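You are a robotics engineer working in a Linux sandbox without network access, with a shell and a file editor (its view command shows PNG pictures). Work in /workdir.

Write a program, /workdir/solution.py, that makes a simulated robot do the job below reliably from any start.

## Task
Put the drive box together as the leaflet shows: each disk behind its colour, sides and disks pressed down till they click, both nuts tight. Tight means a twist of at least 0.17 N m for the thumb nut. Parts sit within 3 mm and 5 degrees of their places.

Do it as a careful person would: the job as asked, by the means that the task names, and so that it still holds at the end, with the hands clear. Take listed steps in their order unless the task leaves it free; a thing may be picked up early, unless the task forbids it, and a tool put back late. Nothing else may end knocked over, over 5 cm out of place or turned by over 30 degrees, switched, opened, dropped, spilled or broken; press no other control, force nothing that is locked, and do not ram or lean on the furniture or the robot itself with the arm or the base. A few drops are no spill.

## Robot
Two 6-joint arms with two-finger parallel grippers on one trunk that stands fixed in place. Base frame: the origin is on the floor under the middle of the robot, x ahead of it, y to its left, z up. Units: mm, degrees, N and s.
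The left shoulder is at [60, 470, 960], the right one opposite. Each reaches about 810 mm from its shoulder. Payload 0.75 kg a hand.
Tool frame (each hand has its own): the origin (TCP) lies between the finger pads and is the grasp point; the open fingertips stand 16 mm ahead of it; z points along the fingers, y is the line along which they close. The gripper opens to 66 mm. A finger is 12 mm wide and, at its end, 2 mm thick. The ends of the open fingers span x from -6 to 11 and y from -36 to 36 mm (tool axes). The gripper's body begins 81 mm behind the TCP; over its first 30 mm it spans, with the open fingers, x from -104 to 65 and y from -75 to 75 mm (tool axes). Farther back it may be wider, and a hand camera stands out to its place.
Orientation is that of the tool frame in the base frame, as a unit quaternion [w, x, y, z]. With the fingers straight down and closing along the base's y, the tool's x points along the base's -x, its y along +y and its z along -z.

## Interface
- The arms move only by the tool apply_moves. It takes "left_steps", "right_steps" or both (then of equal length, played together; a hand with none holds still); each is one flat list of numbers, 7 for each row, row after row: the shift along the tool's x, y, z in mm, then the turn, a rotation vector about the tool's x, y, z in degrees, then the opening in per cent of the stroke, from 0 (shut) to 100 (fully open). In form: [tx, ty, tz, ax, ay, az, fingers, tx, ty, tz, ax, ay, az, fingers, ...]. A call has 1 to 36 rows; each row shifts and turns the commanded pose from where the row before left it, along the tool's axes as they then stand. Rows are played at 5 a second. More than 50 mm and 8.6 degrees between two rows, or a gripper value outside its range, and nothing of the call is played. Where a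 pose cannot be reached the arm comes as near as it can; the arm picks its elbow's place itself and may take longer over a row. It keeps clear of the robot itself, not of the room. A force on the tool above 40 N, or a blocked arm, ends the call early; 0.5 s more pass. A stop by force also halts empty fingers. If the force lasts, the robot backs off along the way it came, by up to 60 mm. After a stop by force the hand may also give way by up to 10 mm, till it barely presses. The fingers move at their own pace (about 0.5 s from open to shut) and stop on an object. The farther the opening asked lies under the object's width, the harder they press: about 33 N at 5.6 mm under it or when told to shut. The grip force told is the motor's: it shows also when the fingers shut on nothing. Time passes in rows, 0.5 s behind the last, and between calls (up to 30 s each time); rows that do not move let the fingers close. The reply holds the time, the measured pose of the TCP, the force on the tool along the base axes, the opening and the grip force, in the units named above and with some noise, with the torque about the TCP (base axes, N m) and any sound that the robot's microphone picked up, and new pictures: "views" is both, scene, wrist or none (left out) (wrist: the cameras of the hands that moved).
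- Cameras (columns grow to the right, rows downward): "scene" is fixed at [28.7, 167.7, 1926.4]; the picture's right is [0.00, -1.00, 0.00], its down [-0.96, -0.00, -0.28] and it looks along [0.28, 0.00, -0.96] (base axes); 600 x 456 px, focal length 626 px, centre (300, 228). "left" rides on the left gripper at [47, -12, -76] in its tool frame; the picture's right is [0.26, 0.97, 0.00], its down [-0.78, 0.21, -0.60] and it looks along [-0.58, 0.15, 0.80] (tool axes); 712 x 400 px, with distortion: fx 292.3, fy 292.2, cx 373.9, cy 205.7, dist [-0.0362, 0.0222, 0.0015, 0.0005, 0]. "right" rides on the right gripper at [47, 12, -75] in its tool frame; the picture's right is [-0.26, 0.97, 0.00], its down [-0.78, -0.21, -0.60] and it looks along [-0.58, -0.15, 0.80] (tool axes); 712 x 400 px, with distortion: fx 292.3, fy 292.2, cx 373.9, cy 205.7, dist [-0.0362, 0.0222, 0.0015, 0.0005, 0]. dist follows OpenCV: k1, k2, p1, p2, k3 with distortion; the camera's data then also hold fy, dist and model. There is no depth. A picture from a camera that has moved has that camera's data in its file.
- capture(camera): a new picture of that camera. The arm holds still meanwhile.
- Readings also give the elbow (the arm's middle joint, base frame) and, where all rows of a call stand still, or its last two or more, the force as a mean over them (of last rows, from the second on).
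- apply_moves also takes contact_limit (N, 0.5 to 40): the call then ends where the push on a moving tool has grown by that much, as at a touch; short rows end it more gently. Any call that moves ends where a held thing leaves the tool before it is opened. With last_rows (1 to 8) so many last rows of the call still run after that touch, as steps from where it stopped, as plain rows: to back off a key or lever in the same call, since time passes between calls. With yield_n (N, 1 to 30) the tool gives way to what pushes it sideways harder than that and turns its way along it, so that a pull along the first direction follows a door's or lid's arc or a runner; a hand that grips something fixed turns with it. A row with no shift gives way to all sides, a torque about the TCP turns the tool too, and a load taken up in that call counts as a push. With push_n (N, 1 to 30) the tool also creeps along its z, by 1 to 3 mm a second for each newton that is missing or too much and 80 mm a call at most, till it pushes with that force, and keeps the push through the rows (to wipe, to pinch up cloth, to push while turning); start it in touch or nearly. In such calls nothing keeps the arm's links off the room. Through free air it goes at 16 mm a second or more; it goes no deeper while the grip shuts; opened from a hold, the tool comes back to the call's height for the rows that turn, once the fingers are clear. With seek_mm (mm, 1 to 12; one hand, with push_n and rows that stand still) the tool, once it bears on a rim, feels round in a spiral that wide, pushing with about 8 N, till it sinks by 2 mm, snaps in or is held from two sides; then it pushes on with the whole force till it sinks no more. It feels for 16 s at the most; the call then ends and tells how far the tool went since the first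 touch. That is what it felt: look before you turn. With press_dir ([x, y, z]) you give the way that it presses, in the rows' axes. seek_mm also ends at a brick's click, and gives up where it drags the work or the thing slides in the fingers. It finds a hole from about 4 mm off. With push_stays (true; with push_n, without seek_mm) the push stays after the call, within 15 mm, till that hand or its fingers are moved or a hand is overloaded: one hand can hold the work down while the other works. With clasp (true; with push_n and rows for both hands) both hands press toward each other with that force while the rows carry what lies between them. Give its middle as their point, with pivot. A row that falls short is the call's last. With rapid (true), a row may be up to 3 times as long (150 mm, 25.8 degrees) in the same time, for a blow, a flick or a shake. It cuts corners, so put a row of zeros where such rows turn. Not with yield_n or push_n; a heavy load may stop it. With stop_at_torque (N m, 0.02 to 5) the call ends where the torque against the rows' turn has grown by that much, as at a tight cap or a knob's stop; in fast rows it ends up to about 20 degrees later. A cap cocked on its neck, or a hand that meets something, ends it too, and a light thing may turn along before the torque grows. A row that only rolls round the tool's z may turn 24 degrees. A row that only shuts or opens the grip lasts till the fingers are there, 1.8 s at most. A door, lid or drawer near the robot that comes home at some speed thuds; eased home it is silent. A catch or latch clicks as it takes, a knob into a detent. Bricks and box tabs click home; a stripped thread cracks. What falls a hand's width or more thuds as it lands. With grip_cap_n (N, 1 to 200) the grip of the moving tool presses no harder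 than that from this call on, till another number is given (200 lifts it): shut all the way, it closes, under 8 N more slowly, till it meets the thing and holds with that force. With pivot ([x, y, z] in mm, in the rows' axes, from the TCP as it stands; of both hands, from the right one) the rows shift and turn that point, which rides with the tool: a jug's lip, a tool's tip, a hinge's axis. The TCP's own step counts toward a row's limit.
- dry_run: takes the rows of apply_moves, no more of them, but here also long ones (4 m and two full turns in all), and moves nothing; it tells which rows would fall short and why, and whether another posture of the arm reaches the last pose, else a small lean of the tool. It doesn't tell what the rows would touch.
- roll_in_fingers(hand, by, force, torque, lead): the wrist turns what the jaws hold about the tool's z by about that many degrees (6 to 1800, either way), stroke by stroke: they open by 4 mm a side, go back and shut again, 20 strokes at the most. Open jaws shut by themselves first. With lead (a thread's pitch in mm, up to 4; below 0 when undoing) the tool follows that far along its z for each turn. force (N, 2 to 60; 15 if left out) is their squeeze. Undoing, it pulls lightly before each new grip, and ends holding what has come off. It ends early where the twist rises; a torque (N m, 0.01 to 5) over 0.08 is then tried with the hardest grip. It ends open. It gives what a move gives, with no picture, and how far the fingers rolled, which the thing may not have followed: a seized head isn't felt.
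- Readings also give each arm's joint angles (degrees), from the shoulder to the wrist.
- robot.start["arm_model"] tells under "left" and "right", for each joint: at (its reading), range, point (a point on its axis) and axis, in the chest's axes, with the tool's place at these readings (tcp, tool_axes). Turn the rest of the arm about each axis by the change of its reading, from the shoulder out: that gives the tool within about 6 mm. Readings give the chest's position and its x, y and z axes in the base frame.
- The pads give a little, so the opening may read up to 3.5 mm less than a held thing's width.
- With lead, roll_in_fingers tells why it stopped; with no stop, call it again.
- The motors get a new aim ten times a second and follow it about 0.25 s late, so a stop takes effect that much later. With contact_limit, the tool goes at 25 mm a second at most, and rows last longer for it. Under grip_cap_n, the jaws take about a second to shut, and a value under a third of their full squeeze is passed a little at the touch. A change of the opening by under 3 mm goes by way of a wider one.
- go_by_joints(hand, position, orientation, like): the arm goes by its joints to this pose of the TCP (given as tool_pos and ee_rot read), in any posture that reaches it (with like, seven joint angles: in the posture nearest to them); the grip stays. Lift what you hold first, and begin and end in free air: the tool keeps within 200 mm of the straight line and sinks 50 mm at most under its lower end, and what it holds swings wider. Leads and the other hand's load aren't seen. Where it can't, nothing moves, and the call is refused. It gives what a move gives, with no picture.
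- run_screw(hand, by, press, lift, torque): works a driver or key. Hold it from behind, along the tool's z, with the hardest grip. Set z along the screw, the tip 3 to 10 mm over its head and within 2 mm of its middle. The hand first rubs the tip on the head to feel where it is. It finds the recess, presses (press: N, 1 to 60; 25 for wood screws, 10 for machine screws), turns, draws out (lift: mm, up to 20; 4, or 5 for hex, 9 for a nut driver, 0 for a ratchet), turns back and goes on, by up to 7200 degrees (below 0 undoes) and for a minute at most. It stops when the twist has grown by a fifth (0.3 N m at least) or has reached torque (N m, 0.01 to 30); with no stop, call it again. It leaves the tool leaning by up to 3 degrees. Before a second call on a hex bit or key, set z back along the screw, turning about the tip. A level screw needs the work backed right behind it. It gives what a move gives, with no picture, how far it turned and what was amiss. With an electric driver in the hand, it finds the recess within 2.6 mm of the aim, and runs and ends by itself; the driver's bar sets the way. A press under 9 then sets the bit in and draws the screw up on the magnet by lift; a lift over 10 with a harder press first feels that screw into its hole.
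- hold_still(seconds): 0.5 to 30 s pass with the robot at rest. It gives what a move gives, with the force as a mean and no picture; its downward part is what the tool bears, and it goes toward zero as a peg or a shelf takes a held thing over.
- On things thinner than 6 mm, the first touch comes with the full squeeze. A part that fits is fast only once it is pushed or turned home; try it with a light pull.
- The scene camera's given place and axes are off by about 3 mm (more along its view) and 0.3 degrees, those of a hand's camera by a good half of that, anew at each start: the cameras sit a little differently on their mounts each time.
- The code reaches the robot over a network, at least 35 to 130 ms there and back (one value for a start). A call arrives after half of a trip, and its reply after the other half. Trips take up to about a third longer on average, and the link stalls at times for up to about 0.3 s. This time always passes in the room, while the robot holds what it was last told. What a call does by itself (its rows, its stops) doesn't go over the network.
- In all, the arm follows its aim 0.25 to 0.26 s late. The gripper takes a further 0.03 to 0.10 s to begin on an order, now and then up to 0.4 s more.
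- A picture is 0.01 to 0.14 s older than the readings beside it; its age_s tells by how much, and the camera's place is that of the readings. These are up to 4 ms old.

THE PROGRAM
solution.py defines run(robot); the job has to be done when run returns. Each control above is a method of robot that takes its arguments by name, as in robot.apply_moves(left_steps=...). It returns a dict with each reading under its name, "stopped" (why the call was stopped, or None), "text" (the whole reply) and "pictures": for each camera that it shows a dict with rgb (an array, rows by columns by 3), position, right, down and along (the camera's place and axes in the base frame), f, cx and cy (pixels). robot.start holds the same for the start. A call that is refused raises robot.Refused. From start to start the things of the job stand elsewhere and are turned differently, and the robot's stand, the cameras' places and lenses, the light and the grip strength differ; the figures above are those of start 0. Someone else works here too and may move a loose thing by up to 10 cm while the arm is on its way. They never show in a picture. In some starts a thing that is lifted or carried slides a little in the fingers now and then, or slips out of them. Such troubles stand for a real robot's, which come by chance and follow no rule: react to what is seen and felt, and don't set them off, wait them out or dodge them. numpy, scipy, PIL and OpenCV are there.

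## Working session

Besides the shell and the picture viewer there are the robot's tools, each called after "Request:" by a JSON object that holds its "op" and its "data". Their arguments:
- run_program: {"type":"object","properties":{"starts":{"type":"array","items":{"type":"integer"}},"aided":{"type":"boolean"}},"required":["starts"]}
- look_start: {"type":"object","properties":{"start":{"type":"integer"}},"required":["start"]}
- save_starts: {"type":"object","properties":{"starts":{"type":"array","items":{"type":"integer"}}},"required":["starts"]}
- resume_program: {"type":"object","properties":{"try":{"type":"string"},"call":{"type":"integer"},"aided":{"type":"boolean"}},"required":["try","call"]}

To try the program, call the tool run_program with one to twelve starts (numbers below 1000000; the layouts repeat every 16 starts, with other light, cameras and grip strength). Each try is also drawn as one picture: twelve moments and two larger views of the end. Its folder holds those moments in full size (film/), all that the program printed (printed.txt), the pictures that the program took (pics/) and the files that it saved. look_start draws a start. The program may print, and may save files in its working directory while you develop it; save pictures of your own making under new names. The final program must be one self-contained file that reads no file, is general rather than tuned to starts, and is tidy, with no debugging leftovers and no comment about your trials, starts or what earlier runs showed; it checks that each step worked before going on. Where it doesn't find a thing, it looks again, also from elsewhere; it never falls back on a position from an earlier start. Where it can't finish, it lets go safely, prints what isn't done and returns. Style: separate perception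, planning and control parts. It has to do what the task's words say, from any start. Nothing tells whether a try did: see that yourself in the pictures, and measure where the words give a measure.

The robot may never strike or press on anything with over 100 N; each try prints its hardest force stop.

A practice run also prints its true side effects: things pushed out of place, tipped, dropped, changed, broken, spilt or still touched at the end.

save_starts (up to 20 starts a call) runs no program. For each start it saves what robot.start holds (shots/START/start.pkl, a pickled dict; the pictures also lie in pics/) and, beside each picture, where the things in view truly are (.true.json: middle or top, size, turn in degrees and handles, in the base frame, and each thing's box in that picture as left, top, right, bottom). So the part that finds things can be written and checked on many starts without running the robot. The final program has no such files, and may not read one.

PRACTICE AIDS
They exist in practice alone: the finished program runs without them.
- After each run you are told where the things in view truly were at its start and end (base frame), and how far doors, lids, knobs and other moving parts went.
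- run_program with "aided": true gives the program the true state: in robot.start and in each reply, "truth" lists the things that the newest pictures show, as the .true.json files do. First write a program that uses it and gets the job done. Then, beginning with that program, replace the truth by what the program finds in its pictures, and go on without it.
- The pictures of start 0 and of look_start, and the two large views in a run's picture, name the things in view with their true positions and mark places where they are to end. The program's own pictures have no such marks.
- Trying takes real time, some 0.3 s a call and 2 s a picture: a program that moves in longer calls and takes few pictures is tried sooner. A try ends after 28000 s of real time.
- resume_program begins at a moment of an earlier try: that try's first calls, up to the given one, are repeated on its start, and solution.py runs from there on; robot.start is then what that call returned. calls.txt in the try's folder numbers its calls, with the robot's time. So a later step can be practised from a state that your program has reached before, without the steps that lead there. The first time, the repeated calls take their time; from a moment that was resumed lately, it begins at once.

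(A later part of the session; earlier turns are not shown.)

```bash
cd /workdir && cat src/d_world.py
```

```text
# =====================================================================================================
# Perception, part 2: calibrating the arms and keeping track of the parts
# =====================================================================================================

def fuse(state, covariance, predict, fit, noise):
    """Kalman update of `state` by a fit; `predict` maps a state to the fitted frame."""
    soften = np.linalg.inv(np.eye(6) + fit.information @ noise)
    information, pull = soften @ fit.information, soften @ fit.pull
    guess = state
    for _ in range(3):
        miss, slope = linearise(predict, guess, fit.frame)
        gain = covariance @ slope.T @ np.linalg.inv(np.eye(6) + information @ slope @ covariance @ slope.T)
        better = state + gain @ (pull - information @ (miss + slope @ (state - guess)))
        settled, guess = np.abs(better - guess).max() < 0.2, better
        if settled:
            break
    covariance = covariance - gain @ information @ slope @ covariance
    return guess, (covariance + covariance.T) / 2


def linearise(predict, state, frame):
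    """The step from `frame` to the predicted frame, and how it changes with the state."""
    back = inv(frame)
    miss = to_step(back @ predict(state))
    return miss, np.array([to_step(back @ predict(state + nudge)) - miss for nudge in 0.01 * np.eye(len(state))]).T * 100


def seen_as(frame, covariance):
    """Turns the covariance of a camera's pose into that of a frame which it sees."""
    carry = step_map(inv(frame))
    return carry @ covariance @ carry.T


class Calibration:
    """The board's place, and for each arm the errors of its foot, its joint readings and its camera's mount."""
    FIRST = {'left': 4, 'right': 22}
    ARM_DOUBT = [3, 3, 3, 0.4, 0.4, 0.4, 0.8, 0.8, 1, 2.5, 2.5, 4.5, 2, 2, 2, 0.2, 0.2, 0.2]
    ARM_DRIFT = [0.05, 0.05, 0.05, 0, 0, 0, 0.003, 0.005, 0.005, 0.02, 0.02, 0.02, 0.02, 0.02, 0.02, 0, 0, 0]

    def __init__(self):
        self.state = np.r_[0, 0, USUAL_BOARD_HEIGHT, 0, np.zeros(36)]
        self.covariance = np.diag(np.r_[np.zeros(4), self.ARM_DOUBT, self.ARM_DOUBT] ** 2)

    def set_board(self, frame):
        self.state[:4] = *frame[:3, 3], heading(frame)
        self.covariance[:4], self.covariance[:, :4] = 0, 0
        self.covariance[:4, :4] = np.diag([8.0, 8.0, 8.0, 1.0]) ** 2

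    def doubt_board(self, mm):
        """Allows for the board having slid by about that much."""
        self.covariance[:4, :4] += np.diag([mm, mm, 0, mm / 3]) ** 2

    def drift(self, side):
        index = self.FIRST[side] + np.arange(18)
        self.covariance[index, index] += np.square(self.ARM_DRIFT)
        self.doubt_board(0.1)

    def _errors(self, side, state):
        return (self.state if state is None else state)[self.FIRST[side]:][:18].reshape(3, 6)

    def board(self, state=None):
        x, y, z, yaw = (self.state if state is None else state)[:4]
        return pose((x, y, z), rot(z=yaw))

    def shoulder(self, side, state=None):
        return inv(self.board(state)) @ pose(SHOULDER[side]) @ from_step(self._errors(side, state)[0])

    def mount(self, side, state=None):
        return CAMERA_MOUNT[side] @ from_step(self._errors(side, state)[2])

    def tool(self, side, joints, state=None):
        """Where the tool truly is, in the board frame, at these joint readings."""
        return self.shoulder(side, state) @ arm_chain(joints + self._errors(side, state)[1])[2]

    def bodies(self, side, joints, width):
        shoulder = self.shoulder(side)
        return [(shape, shoulder @ place) for shape, place in arm_bodies(joints + self._errors(side, None)[1], width)]

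    def joints(self, side, tool):
        """The joint readings at which the tool truly has this pose."""
        return arm_joints(inv(self.shoulder(side)) @ tool) - self._errors(side, None)[1]

    def expect(self, predict):
        frame = predict(self.state)
        slope = linearise(predict, self.state, frame)[1]
        return frame, slope @ self.covariance @ slope.T

    def update(self, predict, fit, noise):
        self.state, self.covariance = fuse(self.state, self.covariance, predict, fit, noise)


class Sight:
    """A picture together with the pose of the board in its camera."""

    def __init__(self, camera, view, frame, score):
        self.camera, self.view, self.frame, self.score = camera, view, frame, score


def plan_view(view, frame, xs, ys, z):
    """Tones of a grid of points on a level plane, which of them the picture shows, and the points in the camera."""
    points = apply(frame, np.stack(np.broadcast_arrays(xs[:, None], ys[None, :], z), axis=-1))
    pixels = view.pixels(points).clip(-1e4, 1e4)
    return tones(view.colours(pixels)), view.shows(pixels) & (points[..., 2] > 20), points


def rectangle_kernel(half_x, half_y, yaw, cell, border):
    """+1 inside a turned rectangle and -1 on a border round it."""
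    reach = int(np.hypot(half_x + border, half_y + border) / cell)
    x, y = np.mgrid[-reach:reach + 1, -reach:reach + 1] * cell
    cos, sin = np.cos(np.radians(yaw)), np.sin(np.radians(yaw))
    outside = np.maximum(np.abs(cos * x + sin * y) - half_x, np.abs(cos * y - sin * x) - half_y)
    return np.where(outside < 0, 1, np.where(outside < border, -1, 0)).astype(np.float32)


def guess_board(view):
    """The board's pose in the base frame, from the blue rectangle that it makes on the pale table."""
    cell = 8.0
    xs, ys = np.arange(0, 1000, cell), np.arange(-900, 900, cell)
    tone, shown, _ = plan_view(view, inv(view.read), xs, ys, USUAL_BOARD_HEIGHT)
    unlike = np.median(tone[shown & (tone[..., 0] > np.percentile(tone[shown][:, 0], 75))], axis=0) - tone
    blue = np.clip(unlike[..., 1:].sum(-1) / 0.2 - 1, 0, 1)
    pale = np.clip(2 - unlike[..., 0] / 0.25, 0, 1) * (1 - blue)
    evidence = ((blue - 0.5 * pale) * shown).astype(np.float32)
    yaws = np.arange(-60, 61, 2.0)
    scores = np.array([cv2.filter2D(evidence, -1, rectangle_kernel(np.ptp(BOARD_XS) / 2, BOARD_HALF_Y, yaw, cell, 24),
                                    borderType=cv2.BORDER_CONSTANT) for yaw in yaws])
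    k, i, j = np.unravel_index(scores.argmax(), scores.shape)
    return pose((xs[i], ys[j], USUAL_BOARD_HEIGHT), rot(z=yaws[k])) @ shift(-np.mean(BOARD_XS))


def edge_field(tone):
    """The direction of edges as doubled angles, so that their sign is lost; about 1 long at a clear edge."""
    along_x, along_y = np.gradient(np.atleast_3d(cv2.GaussianBlur(tone, (0, 0), 1.0)), axis=(0, 1))
    energy = (along_x ** 2 + along_y ** 2).sum(-1) + 0.03 ** 2
    return (along_x ** 2 - along_y ** 2).sum(-1) / energy, (2 * along_x * along_y).sum(-1) / energy


def footprint(corners, cell):
    """A picture, centred on the origin, of the outline that these corners have from above."""
    reach = int(np.abs(corners[:, :2]).max() / cell) + 5
    rim = cv2.convexHull(np.rint(16 * (corners[:, 1::-1] / cell + reach)).astype(np.int32))
    return cv2.fillConvexPoly(np.zeros((2 * reach + 1,) * 2, np.uint8), rim, 255, cv2.LINE_AA, 4).astype(np.float32) / 255


def likely_places(sight, shape, floor, known):
    """(score, pose) of the spots where a picture seems to show a shape that lies on a floor of this height."""
    cell = 2.5
    xs, ys = np.arange(-330, 270, cell), np.arange(-520, 620, cell)
    corners = shape.solids[0].corners
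    tone, shown, points = plan_view(sight.view, sight.frame, xs, ys, floor + corners[:, 2].max())
    depth, expected = cast(sight.view, known, sight.view.pixels(points[shown]))
    bare = depth > points[shown][:, 2] - 12
    if bare.sum() < 100:
        return []
    light = np.nanmedian((tone[shown] - expected)[bare], axis=0)
    shown[shown] = bare
    unlike = np.linalg.norm((tone - light - tones(PAINT[shape.solids[0].paint][0])) * (1, 2, 2), axis=-1)
    maps = [(each * shown).astype(np.float32) for each in (*edge_field(tone), np.exp(-(unlike / 0.6) ** 2))]
    yaws = np.arange(0, 180, 3) if np.ptp(corners, axis=0).max() > 30 else [0]
    scores = []
    for yaw in yaws:
        inside = footprint(corners @ rot(z=yaw).T, cell)
        rim = np.array(edge_field(0.1 * inside[..., None]))
        kernels = [*rim / np.hypot(*rim).sum(), 0.5 * inside / inside.sum()]
        scores.append(sum(cv2.filter2D(each, -1, kernel, borderType=cv2.BORDER_CONSTANT)
                          for each, kernel in zip(maps, kernels)))
    best, turns = np.max(scores, axis=0), np.argmax(scores, axis=0)
    peaks = np.argwhere((best == cv2.dilate(best, np.ones((15, 15), np.uint8))) & (best > 0.6))
    return [(float(best[i, j]), shift(xs[i], ys[j], floor) @ turn(z=yaws[turns[i, j]])) for i, j in peaks]


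def relief(sight, *neighbours):
    """Points of the board frame on the edges that a picture shows, by where they lie in pictures from close by."""
    def tone(view):
        return tones(view.smooth) * np.float32([1, 2, 2])

    def patches(picture, pixels):
        patch = cv2.remap(picture, pixels.astype(np.float32), None, cv2.INTER_LINEAR)
        patch -= patch.mean(0)
        return patch / np.sqrt(np.einsum('ijk,ijk->j', patch, patch) + 0.03 ** 2)[:, None]

    edges = cv2.Canny(np.clip(80 * tone(sight.view) + (-220, 128, 128), 0, 255).astype(np.uint8), 25, 50)
    pixels = np.argwhere((edges > 0) & (sight.view.usable > 0))[:30000, ::-1]
    pixels = pixels + 1.7 * np.array(list(itertools.product((0, -1, 1), repeat=2)))[:, None]
    rays, own = sight.view.rays(pixels), patches(tone(sight.view), pixels)
    depths = 1 / np.linspace(1 / 110, 1 / 600, 270)
    costs = np.zeros((len(depths), pixels.shape[1]))
    for other in neighbours:
        frame, picture = other.frame @ inv(sight.frame), tone(other.view)
        for cost, depth in zip(costs, depths):
            at = other.view.pixels(apply(frame, depth * rays))
            cost += np.where(other.view.shows(at[0]), ((patches(picture, at) - own) ** 2).sum(0).sum(1), 1)
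    best, least = costs.argmin(0), costs.min(0)
    rival = np.where(np.abs(np.arange(len(depths))[:, None] - best) > 4, costs, np.inf).min(0)
    sure = (least < 0.25) & (rival > 1.5 * least + 0.04)
    return apply(inv(sight.frame), (rays[0] * depths[best, None])[sure])


def box_on_points(shape, points):
    """The pose at which the faces, and above all the edges, of a shape's bounding box meet most of these points."""
    rng, half = np.random.default_rng(0), (shape.high - shape.low) / 2
    points = rng.permutation(points[np.unique(points // 3, axis=0, return_index=True)[1]])[:500]
    turns = Rotation.from_quat(rng.normal(size=(3000, 4))).as_matrix()
    places = rng.choice(points, 3000) + (turns @ (half * rng.uniform(-1, 1, (3000, 3)))[..., None])[..., 0]
    for scale in 0.4 * 0.88 ** np.arange(28):
        outside = np.sort(np.abs((points - places[:, None]) @ turns) - half) / (2 + 15 * scale)
        nearness = 1 / (1 + outside[..., 1:] ** 2)
        scores = (nearness[..., 1] * (1 + nearness[..., 0])).mean(1) - 0.001 * places[:, 2]
        best = np.tile(np.argsort(-scores)[:50], 10)
        steps = scale * rng.normal(size=(500, 6)) * (np.arange(500) >= 50)[:, None] * (rng.random((500, 6)) < 0.4)
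        places = places[best] + (turns[best] @ (half.mean() * steps[:, :3, None]))[..., 0]
        turns = turns[best] @ Rotation.from_rotvec(steps[:, 3:]).as_matrix()
    return pose(places[0], turns[0])


def ways_to_lie(part, box):
    """The poses that a part may have if its bounding box has about this pose, and the doubt about each."""
    if part.kind != 'nut':
        flips = [turn(*180 * axis) for axis in np.eye(4, 3)]
        return [box @ flip @ pose(-part.shape.middle) for flip in flips], spread(2.5, 2)
    lies = [(0, 0), (0, 180), *itertools.product(range(0, 360, 30), (NUT_LEAN, 90))]
    places = [pose(box[:3, 3], rot(z=yaw) @ rot(y=tilt)) @ pose(-part.shape.middle) for yaw, tilt in lies]
    return [grounded(part.shape, place) for place in places], spread(2, 5)


def name_colours(sight, points):
    """Which of the disks' colours a picture shows at each of four points of the board frame; None if unclear."""
    pixels = sight.view.pixels(apply(sight.frame, points))
    if not sight.view.shows(pixels).all():
        return None
    seen = tones(sight.view.colours(pixels[None])[0])[:, 1:]
    known = {colour: tones(np.mean(PAINT[colour], axis=0))[1:] for colour in DISK_COLOURS}

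    def likeness(order):
        return np.corrcoef(*[(each - each.mean(0)).ravel() for each in (seen, np.array([known[c] for c in order]))])[0, 1]

    best = max(itertools.permutations(DISK_COLOURS), key=likeness)
    return best if likeness(best) > 0.9 else None


class World:
    """All that is known of the board, the parts and the hands."""
    GOOD_FIT, FAIR_FIT, FEWEST_POINTS = 0.5, 0.42, 20

    def __init__(self):
        self.calibration = Calibration()
        self.board = Part('fixture', 'board', board_shape(), np.eye(4))
        self.base = Part('fixture', 'base', base_shape(), np.eye(4))
        self.parts = kit_list()
        self.joints, self.width = {}, {}

    def take_readings(self, reply):
        for side in SIDES:
            if side + '_tool_pos' in reply:
                angles = np.delete(reply[side + '_joint angles'], 2) * JOINT_SIGNS[side]
                place = np.array(reply[side + '_tool_pos']) - SHOULDER[side]
                read = pose(place, Rotation.from_quat(np.roll(reply[side + '_ee_rot'], -1)).as_matrix())
                self.joints[side] = arm_joints(between(read, pose(place, arm_chain(angles)[2][:3, :3]), 0.5))
                self.width[side] = reply[side + '_width']

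    def tool(self, side):
        return self.calibration.tool(side, self.joints[side])

    def bodies(self, side):
        return self.calibration.bodies(side, self.joints[side], self.width[side])

    def of_kind(self, kind):
        return [part for part in self.parts if part.kind == kind]

    def things(self, but=None):
        """Everything whose pose is known."""
        return [part for part in (self.board, self.base, *self.parts) if part.pose is not None and part is not but]

    def rack(self, part):
        return None if part.rack is None else self.board.pose @ part.rack

    def load(self, side):
        return next((part for part in self.parts if part.hand == side), None)

    def place(self, part):
        """A part's pose in the board frame."""
        return self.tool(part.hand) @ part.pose if part.hand else part.pose

    def _hiders(self, camera, frame, parts):
        """The given parts and the hands, save for the camera's own, as bodies in the camera's frame."""
        bodies = [(part.shape, self.place(part)) for part in parts]
        bodies += [body for side in SIDES if side != camera for body in self.bodies(side)]
        return [(shape, frame @ place) for shape, place in bodies]

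    def _fit_landmarks(self, camera, view, frame, covariance):
        landmarks = [(part.shape, part.pose) for part in self.things() if part.landmark]
        others = [part for part in self.things() if not part.landmark]
        return Fit(view, landmarks, frame, covariance, self._hiders(camera, frame, others))

    def overview(self, picture):
        """The scene camera's sight of the board."""
        view = View(picture)
        fit = self._fit_landmarks('scene', view, inv(view.read) @ self.calibration.board(), spread(10, (0.4, 0.4, 1.5)))
        return Sight('scene', view, fit.frame, fit.score)

    def find_board(self, picture):
        """Looks for the board all over the scene camera's picture. Tells whether it is there."""
        self.calibration.set_board(guess_board(View(picture)))
        sight = self.overview(picture)
        self.calibration.set_board(sight.view.read @ sight.frame)
        return sight.score > self.GOOD_FIT

    def see_fingers(self, side, picture):
        """Refines the camera's mount by where the fingertips stand in its picture."""
        def predict(state):
            return inv(self.calibration.mount(side, state))

        frame, covariance = self.calibration.expect(predict)
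        fit = Fit(View(picture), fingers_at(self.width[side]), frame, covariance + spread(0.3, 0.05))
        if fit.score > self.GOOD_FIT:
            self.calibration.update(predict, fit, spread(0.15, 0.3))

    def glance(self, side, picture):
        """A hand camera's sight of the board as the calibration has it."""
        view, tool = View(picture), inv(self.calibration.mount(side))
        view.blank([(shape, tool @ place) for shape, place in fingers_at(self.width[side])])
        return Sight(side, view, tool @ inv(self.tool(side)), 0.0)

    def see(self, side, picture):
        """Fits the landmarks to a hand camera's picture, and refines the calibration by it."""
        def predict(state):
            return inv(self.calibration.tool(side, self.joints[side], state) @ self.calibration.mount(side, state))

        view = self.glance(side, picture).view
        self.calibration.drift(side)
        frame, covariance = self.calibration.expect(predict)
        fit = self._fit_landmarks(side, view, frame, covariance + seen_as(frame, spread(0.4, 0.15)))
        if fit.score < self.GOOD_FIT or fit.count < 2 * self.FEWEST_POINTS:
            return Sight(side, view, frame, 0.0)
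        self.calibration.update(predict, fit, seen_as(fit.frame, spread(0.2, 0.06)))
        return Sight(side, view, fit.frame, fit.score)

    def read_disks(self, sight):
        """Gives the disks the colours that they show in their racks. Tells whether these are clear."""
        disks = self.of_kind('disk')
        colours = name_colours(sight, [apply(disk.pose, disk.top) for disk in disks])
        for disk, colour in zip(disks, colours or ()):
            disk.name, disk.shape = colour + ' disk', disk_shape(colour)
        return bool(colours)

    def read_swatches(self, sight):
        """Gives each disk the bay behind its colour on the front panel. Tells whether the colours are clear."""
        front, disks = self.of_kind('panel')[1], {disk.name: disk for disk in self.of_kind('disk')}
        colours = name_colours(sight, apply(front.pose, [(-1.6, y, SWATCH_Z) for y in BAYS]))
        if colours:
            front.shape = panel_shape(1, 'white', colours)
            for number, (colour, bay) in enumerate(zip(colours, BAYS), self.parts.index(front) + 1):
                self.parts[number] = disks[colour + ' disk']
                self.parts[number].seat = disk_seat(bay)
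        return bool(colours)

    def guesses(self, part, sight):
        """(likeness, pose) of the places at which a picture seems to show a loose part, the likeliest first."""
        known = self._hiders(sight.camera, sight.frame, self.things(but=part))
        if part.kind == 'lid':
            places = likely_places(sight, part.shape, TABLE_Z / 4, known)
        else:
            places = [(likeness, place) for floor in (0, TABLE_Z)
                      for likeness, place in likely_places(sight, part.shape, floor, known)
                      if floor == ground_height(place)]
        twins = [other for other in self.things(but=part) if other.kind == part.kind]
        return sorted((place for place in places if all(gap(place[1], twin.pose)[0] > 20 for twin in twins)),
                      key=lambda place: -place[0])

    def spot(self, part, sight):
        """Looks for a loose part all over a hand camera's picture. Tells whether it is there."""
        doubt = spread((3, 3, 0.5), 0.5) if part.kind == 'nut' else spread((6, 6, 4), (3, 6, 2))
        rated = []
        for likeness, place in self.guesses(part, sight)[:4]:
            for yaw in (0, 180) if part.kind == 'backplane' else (0,):
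                part.put(place @ turn(z=yaw), doubt)
                score = self.measure(part, sight)
                rated += [(likeness + score, part.pose, part.doubt)] * (score > 0.6)
        part.put(*max(rated, key=lambda each: each[0], default=(0, None, doubt))[1:])
        return bool(rated)

    def match(self, part, place, doubt, sights):
        """Fits a part to several pictures, beginning at this pose. Tells how well it matches them all."""
        part.put(place, doubt)
        for share in (1, 0.1):
            part.doubt = part.doubt + share * doubt
            scores = [self.measure(part, sight) for sight in sights]
        return np.mean(scores)

    def locate(self, part, groups):
        """Looks for a part that may lie anyhow, in groups of pictures from nearby places. Tells whether it is there."""
        sights = [group[0] for group in groups]
        points = np.vstack([relief(*group) for group in groups])
        for other in self.things(but=part):
            points = points[other.shape.distances(apply(inv(self.place(other)), points)) > 3.5]
        points = points[WORKPLACE.distances(points) < 0]
        rated = []
        while len(points) > 15 and len(rated) < 12:
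            places, doubt = ways_to_lie(part, box_on_points(part.shape, points))
            rated += [(self.match(part, place, doubt, sights), part.pose, part.doubt) for place in places]
            points = points[part.shape.distances(apply(inv(places[0]), points)) > 8]
        return rated

    def measure(self, part, sight):
        """Refines a part's pose by a picture. Tells how well the part matched, from 0 to 1."""
        if part.hand == sight.camera:
            carrier = inv(self.calibration.mount(part.hand))
        else:
            carrier = sight.frame @ (self.tool(part.hand) if part.hand else np.eye(4))
        frame = carrier @ part.pose
        hiders = self._hiders(sight.camera, sight.frame, self.things(but=part))
        noise = seen_as(frame, spread(0.1, 0.03))
        fit = Fit(sight.view, [(part.shape, np.eye(4))], frame, part.doubt + 4 * noise, hiders)
        if fit.count < self.FEWEST_POINTS:
            return 0.0
        if fit.score > (self.FAIR_FIT if part.hand else self.GOOD_FIT):
            step, part.doubt = fuse(np.zeros(6), part.doubt, lambda step: frame @ from_step(step), fit, noise)
            part.pose = part.pose @ from_step(step)
        return fit.score
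```

```bash
cd /workdir && cat src/e_plan.py
```

```text
# =====================================================================================================
# Planning: grips, viewpoints and free ways
# =====================================================================================================

JOINT_LIMITS = np.array([(-120, 120), (-70, 66), (26, 165), (-168, 168), (18, 121), (-168, 168)])
SIGHT_LINE = {'left': np.array([-0.36, 0.12, 0.925]), 'right': np.array([-0.36, -0.12, 0.925])}
PAD = np.array([3.4, 0, 10])
FINGERTIP, TIP_HALF_WIDTH = np.array([3.4, 0, 16]), 4.9
WIDE_GAP, NARROW_GAP, LIFT, HOVER, LARGEST_DROP = 14.0, 4.0, 50.0, 14.0, 12
LEAST_HAND_GAP, GOOD_HAND_GAP, HANDOVER_COST = 9.0, 16.0, 75
FREE_SPOTS = [(-135, y) for y in (-60, -100, -140, -180, 0, 100)] + [(0, 280), (-50, 280)]
STAND_OFF = shift(z=-50)
ASIDE = {'left': shift(-22, 0, -45) @ turn(y=20), 'right': shift(12, 0, -55)}  # before and after a handover
KEEP_OUT = Shape([  # the ground, the room behind and right of the board, where other things stand, and the wall
    *GROUND,
    Solid([(x, y, z) for y in (-600, 260) for x, z in ((150, 0), (285, 270), (450, 270), (450, 0))], 'table'),
    block((-200, 450), (-700, -385), (0, 120), 'table'), block((-250, 450), (515, 700), (0, 700), 'table')])


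class Trouble(Exception):
    """A step did not work."""


def slack(joints):
    """Degrees by which the joints stay within their limits."""
    return min((joints - JOINT_LIMITS[:, 0]).min(), (JOINT_LIMITS[:, 1] - joints).min())


def looking(side, target, distance, yaw=0.0, pitch=0.0, roll=0.0):
    """Tool pose from which the hand's camera sees the target between the open fingers."""
    return aimed(target, yaw, pitch, roll) @ pose(-CAMERA_MOUNT[side][:3, 3] - distance * SIGHT_LINE[side])


def sweep(start, end):
    """A bound on how far any point of the hand moves between two joint poses."""
    return np.abs(end - start) @ (9, 9, 7, 3, 5, 2)


def raised(joints, mm):
    """The posture with the tool higher by so much; where that is out of reach, the tool also swings ahead."""
    tool, across = shift(z=mm) @ arm_chain(joints)[2], rot(z=joints[0])[:, 1]
    for swing in range(60):
        higher = arm_joints(pose(tool[:3, 3], rot(*-swing * across) @ tool[:3, :3]))
        if slack(higher) > 0 and np.abs(higher - joints).max() < 90:
            return higher
    return joints


def ways_up(joints):
    by_shoulder = [np.clip(joints + np.array([0, -1, 0, 0, 0.7, 0]) * degrees, *JOINT_LIMITS.T) for degrees in (12, 25)]
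    return [raised(joints, mm) for mm in (40, 80, 120, 170)] + by_shoulder


def parked(side):
    return arm_joints(aimed((250, 60 if side == 'left' else 0, 70)))


class Grip:
    """A way to hold a part: the tool's pose in the part's frame, and the part's thickness there."""

    def __init__(self, pad, width, yaw=0.0, pitch=0.0, roll=0.0, cost=0.0):
        self.tool = aimed(pad, yaw, pitch, roll) @ pose(-PAD)
        self.pad, self.width, self.pitch, self.cost = np.array(pad, float), width, pitch, cost + abs(pitch)


def top_grips(part):
    """The grips from above by which a part can be taken and put in, the best first."""
    pitches = range(-10, 66, 5)
    _, half, top = part.shape.high
    if part.kind == 'backplane':
        grips = [Grip((-2, -6, 9.5 + pitch / 15), 8, 0, pitch) for pitch in (0, 10, 20)]
    elif part.kind == 'panel':
        grips = [Grip((part.top[0], y, top - 13), 7.2, -90, pitch, cost=y) for y in (15, 41) for pitch in pitches]
    elif part.kind == 'lid':
        grips = [Grip((0, 0, 11.5 + pitch / 15), 15, -90, pitch) for pitch in range(0, 31, 5)]
    elif part.kind == 'nut':
        grips = [Grip((0, 0, 8.6 + pitch / 15 - pitch ** 2 / 1500), 2 * NUT_RADIUS, 0, pitch) for pitch in range(0, 41, 4)]
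    elif part.name == 'controller':
        grips = [Grip((x, -4, top - 5), 10, 0, pitch, cost=x) for x in (-17, 17) for pitch in pitches]
    else:
        grips = [Grip((x, 0, top - 9), 2 * half, 0, pitch, cost=abs(x)) for x in (0, 12, -12, -24) for pitch in pitches]
    return sorted(grips, key=lambda grip: grip.cost)


def edge_grips(part):
    """Grips on the near edge of a disk or card, which leave its top free for the other hand."""
    _, half, top = part.shape.high
    return [Grip((x, 0, top - below), 2 * half, 0, pitch) for pitch in range(30, 96, 5)
            for x, below in ((-26, 28), (-24, 12), (-26, 45)) if part.slotted]


def over_seat(part, height):
    """The tool's pose when it holds a part so high over its seat."""
    return shift(z=height) @ part.seat @ inv(part.pose)


def hand_at(tool, width):
    return [(HAND, tool)] + [(shape, tool @ place) for shape, place in fingers_at(width)]


def hand_gap(one, other):
    """The distance between two hands at these tool poses."""
    hands = hand_at(one, 20), hand_at(other, 20)
    clouds = [np.vstack([apply(place, shape.sparse) for shape, place in hand]) for hand in hands]
    return min(shape.distance(apply(inv(place), cloud)) for hand, cloud in zip(hands, clouds[::-1]) for shape, place in hand)


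def cheapest_first(options):
    """Sorts (cost, thing) pairs, and leaves out those of infinite cost."""
    return sorted((option for option in options if option[0] < np.inf), key=lambda option: option[0])


def beside(tool, options):
    """Those of the (cost, grip) options that leave room for another hand at this pose, the best first."""
    gaps = [min(hand_gap(tool, grip.tool), GOOD_HAND_GAP) for _, grip in options]
    return cheapest_first((cost - 20 * room, grip) for room, (cost, grip) in zip(gaps, options) if room > LEAST_HAND_GAP)


class Room:
    """What one arm has to keep clear of, as things stand."""

    def __init__(self, world, side, ignore=None, alone=False):
        self.calibration, self.side = world.calibration, side
        parts = [part for part in world.things(but=ignore) if part.kind != 'fixture']
        self.load = [(part.shape, part.pose) for part in parts if part.hand == side]
        self.bodies, self.points = [], np.vstack([apply(each.pose, each.shape.sparse) for each in (world.board, world.base)])
        self.add([(part.shape, world.place(part)) for part in parts if part.hand != side])
        self.add([] if alone else world.bodies(OTHER[side]))

    def add(self, bodies):
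        self.bodies += bodies
        self.points = np.vstack([self.points] + [apply(place, shape.sparse) for shape, place in bodies])

    def clearance(self, joints, width):
        """The least distance of the arm and its load from anything, up to 60 mm."""
        moving = self.calibration.bodies(self.side, joints, width)
        moving += [(shape, moving[1][1] @ place) for shape, place in self.load]
        corners = np.vstack([apply(place, shape.corners) for shape, place in moving])
        distances = [shape.distance(apply(inv(place), self.points)) for shape, place in moving]
        distances += [shape.distance(apply(inv(place), corners)) for shape, place in self.bodies]
        return min(*distances, KEEP_OUT.distance(corners))

    def free_leg(self, start, end, width, needed):
        """Whether the arm keeps the clearance that the function `needed` asks for between two joint poses."""
        length, share = max(sweep(start, end), 1), 0.0
        while share < 1:
            joints = start + share * (end - start)
            room = self.clearance(joints, width)
            if room < needed(joints):
                return False
            share += max(room - 4, 10) / length
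        return True

    def route(self, start, goal, width):
        """Joint poses that lead to the goal without touching anything, where need be over the top; or None."""
        ends = [(arm_chain(joints)[2], self.clearance(joints, width)) for joints in (start, goal)]
        for margin in (18.0, 9.0):
            def needed(joints, margin=margin):
                return min(margin, *(there - 2 + 0.15 * gap(tool, arm_chain(joints)[2])[0] for tool, there in ends))

            if self.free_leg(start, goal, width, needed):
                return [goal]
            ups, downs = ([end] + [top for top in ways_up(end) if self.free_leg(end, top, width, needed)]
                          for end in (start, goal))
            ways = [[up, down] for up in ups for down in downs] + [[ups[-1], parked(self.side), downs[-1]]]
            for way in sorted(ways, key=lambda way: sum(map(sweep, [start, *way], [*way, goal]))):
                if all(self.free_leg(*leg, width, needed) for leg in zip(way, way[1:])):
                    return [stop for stop in way if stop is not start and stop is not goal] + [goal]
        return None


class Planner:
    def __init__(self, world):
        self.world, self.calibration = world, world.calibration

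    def reaches(self, side, *tools):
        return all(slack(self.calibration.joints(side, tool)) > 0 for tool in tools)

    def bearing(self, side, point):
        """The direction from a shoulder to a point, as a yaw."""
        x, y, _ = np.asarray(point) - self.calibration.shoulder(side)[:3, 3]
        return np.degrees(np.arctan2(y, x))

    def can_work(self, side, part, tool, width, heights):
        """Whether the hand reaches these heights over a pose, and clears all but the part at the first."""
        tools = [shift(z=height) @ tool for height in heights]
        if not self.reaches(side, *tools):
            return False
        room = Room(self.world, side, ignore=part, alone=True)
        return room.clearance(self.calibration.joints(side, tools[0]), width) > 2

    def nearer_hand(self, point):
        return min(SIDES, key=lambda side: np.linalg.norm(self.calibration.shoulder(side)[:3, 3] - point))

    def likenesses(self, side, part):
        """The poses in which a part would look just as it does, the handiest for this arm first."""
        place = part.pose[:3, 3]
        bearing = self.bearing(side, place)
        if part.kind == 'nut':
            return [pose(place, rot(z=bearing + more)) for more in (0, 25, -25, 50, -50, 90)]
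        if part.kind == 'lid':
            return sorted((part.pose, part.pose @ turn(z=180)), key=lambda each: abs(wrap(heading(each) - 90 - bearing)))
        return [part.pose]

    def taking(self, side, part, grip):
        """The pose of a part, or of its likeness, at which a hand can take it by this grip; None if it can't."""
        for place in self.likenesses(side, part):
            tool = place @ grip.tool
            if (apply(tool, HAND.corners)[:, 2].min() > NUT_HEIGHT + 6
                    and self.can_work(side, part, tool, grip.width + WIDE_GAP, (0, LIFT))
                    and self.can_work(side, part, tool, grip.width, (0,))
                    and self.can_work(side, part, tool @ STAND_OFF, STROKE, (0,))):
                return place
        return None

    def can_take(self, side, part, grip):
        return self.taking(side, part, grip) is not None

    def drop(self, side, part, tool, width):
        """How far over its seat a hand with this pose on the part has to let go of it; infinite if it can't."""
        for height in range(0, LARGEST_DROP + 1, 2):
            if self.can_work(side, part, part.seat @ tool, width + NARROW_GAP, (height, part.rim + HOVER)):
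                return height
        return np.inf

    def placing_grips(self, side, part):
        """The grips by which this hand can put a part in, each with its cost, the best first."""
        costs = [(grip.cost + 5 * self.drop(side, part, grip.tool, grip.width), grip) for grip in top_grips(part)]
        return cheapest_first(costs)

    def taking_over(self, side, part):
        """The grips by which this hand may take a part over, each with its cost. The left hand prefers those that
        let it put the part in; failing these it holds the part while the right hand takes a better grip."""
        if side == 'right':
            return [(4 * abs(grip.pitch - 85) + grip.pad[2], grip) for grip in edge_grips(part)]
        stopgaps = [(1000 + grip.cost, grip) for grip in top_grips(part) if grip.pitch <= 0 < grip.pad[0]]
        return self.placing_grips(side, part) + stopgaps

    def first_grip(self, part):
        """The hand and the grip for taking a part up: one that can also put it in, or else hand it over well."""
        direct = cheapest_first((cost, (side, grip)) for side in SIDES for cost, grip in self.placing_grips(side, part)
                                if self.can_take(side, part, grip))
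        if direct and direct[0][0] < HANDOVER_COST:
            return direct[0][1]
        options = self.taking_over('left', part)
        indirect = cheapest_first((cost, ('right', grip)) for grip in edge_grips(part)
                                  if self.can_take('right', part, grip) for cost, _ in beside(grip.tool, options)[:1])
        return (indirect + direct)[0][1] if indirect + direct else None

    def any_grip(self, part):
        """A hand and a grip by which a part can at least be moved to a better place."""
        for side, grip in itertools.product(SIDES, top_grips(part)):
            if self.can_take(side, part, grip):
                return side, grip
        raise Trouble(f'the {part.name} is out of reach')

    def resting_place(self, part):
        """Where the hand that holds a part can set it down: in its rack, or on a free stretch of the board."""
        side, room = part.hand, Room(self.world, part.hand, alone=True)
        ahead = heading(inv(part.pose)) + 180
        places = [pose((x, y, 0), rot(z=self.bearing(side, (x, y, 0)) - ahead + more))
                  for more in (0, 30, -30, 60, -60) for x, y in FREE_SPOTS]
        rack = self.world.rack(part)
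        for place in [rack] * (rack is not None) + places:
            low, clear, high = (shift(z=height) @ place @ inv(part.pose) for height in (0, 10, LIFT))
            if self.reaches(side, low, high) and (
                    place is rack or room.clearance(self.calibration.joints(side, clear), STROKE) > 8):
                return place
        raise Trouble(f'there is no place to set the {part.name} down')

    def pressing(self, part):
        """A hand, and its pose when its shut fingertips rest on top of a seated part."""
        top = apply(part.seat, part.top)
        side = self.nearer_hand(top)
        for pitch in range(0, 45, 5):
            tool = aimed(top, 0, pitch) @ pose(-FINGERTIP)
            if self.reaches(side, tool, shift(z=40) @ tool):
                return side, shift(z=TIP_HALF_WIDTH * np.sin(np.radians(pitch))) @ tool
        raise Trouble(f'the top of the {part.name} is out of reach')

    def turning(self, nut):
        """The hand and the grip for turning a nut on its stud, and the yaws at which a stroke begins and ends."""
        side = self.nearer_hand(nut.seat[:3, 3])
        middle = self.bearing(side, nut.seat[:3, 3])

        def stroke(grip):
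            def easy(yaw):
                tool = pose(nut.seat[:3, 3], rot(z=yaw)) @ shift(z=nut.rim / 2) @ grip.tool
                return slack(self.calibration.joints(side, tool)) > 6

            return [[middle, *itertools.takewhile(easy, middle + sense * np.arange(0, 141, 5))][-1] for sense in (1, -1)]

        grips = [Grip((-2.6 * (pitch == 0), 0, 10.5), 2 * NUT_RADIUS, 0, pitch) for pitch in range(0, 41, 4)]
        grip = max(grips, key=lambda grip: np.ptp(stroke(grip)) - 1.5 * grip.pitch)
        return side, grip, *stroke(grip)

    def meeting(self, part, grip):
        """A pose of a held part at which the other hand can take it by this grip, or None."""
        holds = {part.hand: inv(part.pose), OTHER[part.hand]: grip.tool}
        rooms = {side: Room(self.world, side, alone=True) for side in SIDES}

        def joints(place, side):
            return [self.calibration.joints(side, place @ holds[side] @ way) for way in (np.eye(4), ASIDE[side])]

        def ease(place):
            return min(slack(each) for side in SIDES for each in joints(place, side))

        to_board, top = inv(self.calibration.board()), shift(z=-part.shape.high[2])
        for height in (270, 300, 340):
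            places = [to_board @ pose((x, y, USUAL_BOARD_HEIGHT + height), rot(z=yaw) @ rot(y=tilt)) @ top
                      for x, y, yaw, tilt in itertools.product((300, 340), (-20, 30), (55, 70, 85), (0, 15, 30))]
            for place in sorted(places, key=ease, reverse=True)[:6]:
                if ease(place) > 3 and all(rooms[side].clearance(each, STROKE) > 20
                                           for side in SIDES for each in joints(place, side)):
                    return place
        return None

    def viewpoints(self, side, target, distance, yaw, pitch, avoid=()):
        """Joint poses from which a hand's camera sees the target, nearest to the wished view first."""
        room = Room(self.world, side)
        room.add(list(avoid))
        changes = itertools.product((0, 40, 80, 140, 220, 320), (0, -15, 15, -30, 30, -50, 50), (0, -12, 12, 24, 40))
        for more, swing, tilt in sorted(changes, key=lambda c: c[0] / 3 + abs(c[1]) + abs(c[2])):
            joints = self.calibration.joints(side, looking(side, target, distance + more, yaw + swing, pitch + tilt))
            if slack(joints) > 0 and room.clearance(joints, STROKE) > 25:
                yield joints


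CALIBRATION_VIEWS = {  # target, distance, yaw and pitch
    'right': (((0, -200, 40), 320, 10, 15), ((0, -150, 30), 260, 70, 5), ((0, -60, 30), 280, 80, 40),
              ((-20, -220, 40), 220, 10, 35)),
    'left': (((0, 60, 20), 340, 0, 0), ((0, 40, 20), 270, -80, 15), ((0, 130, 30), 280, 40, 0),
             ((0, -100, 30), 280, -45, 30))}
```

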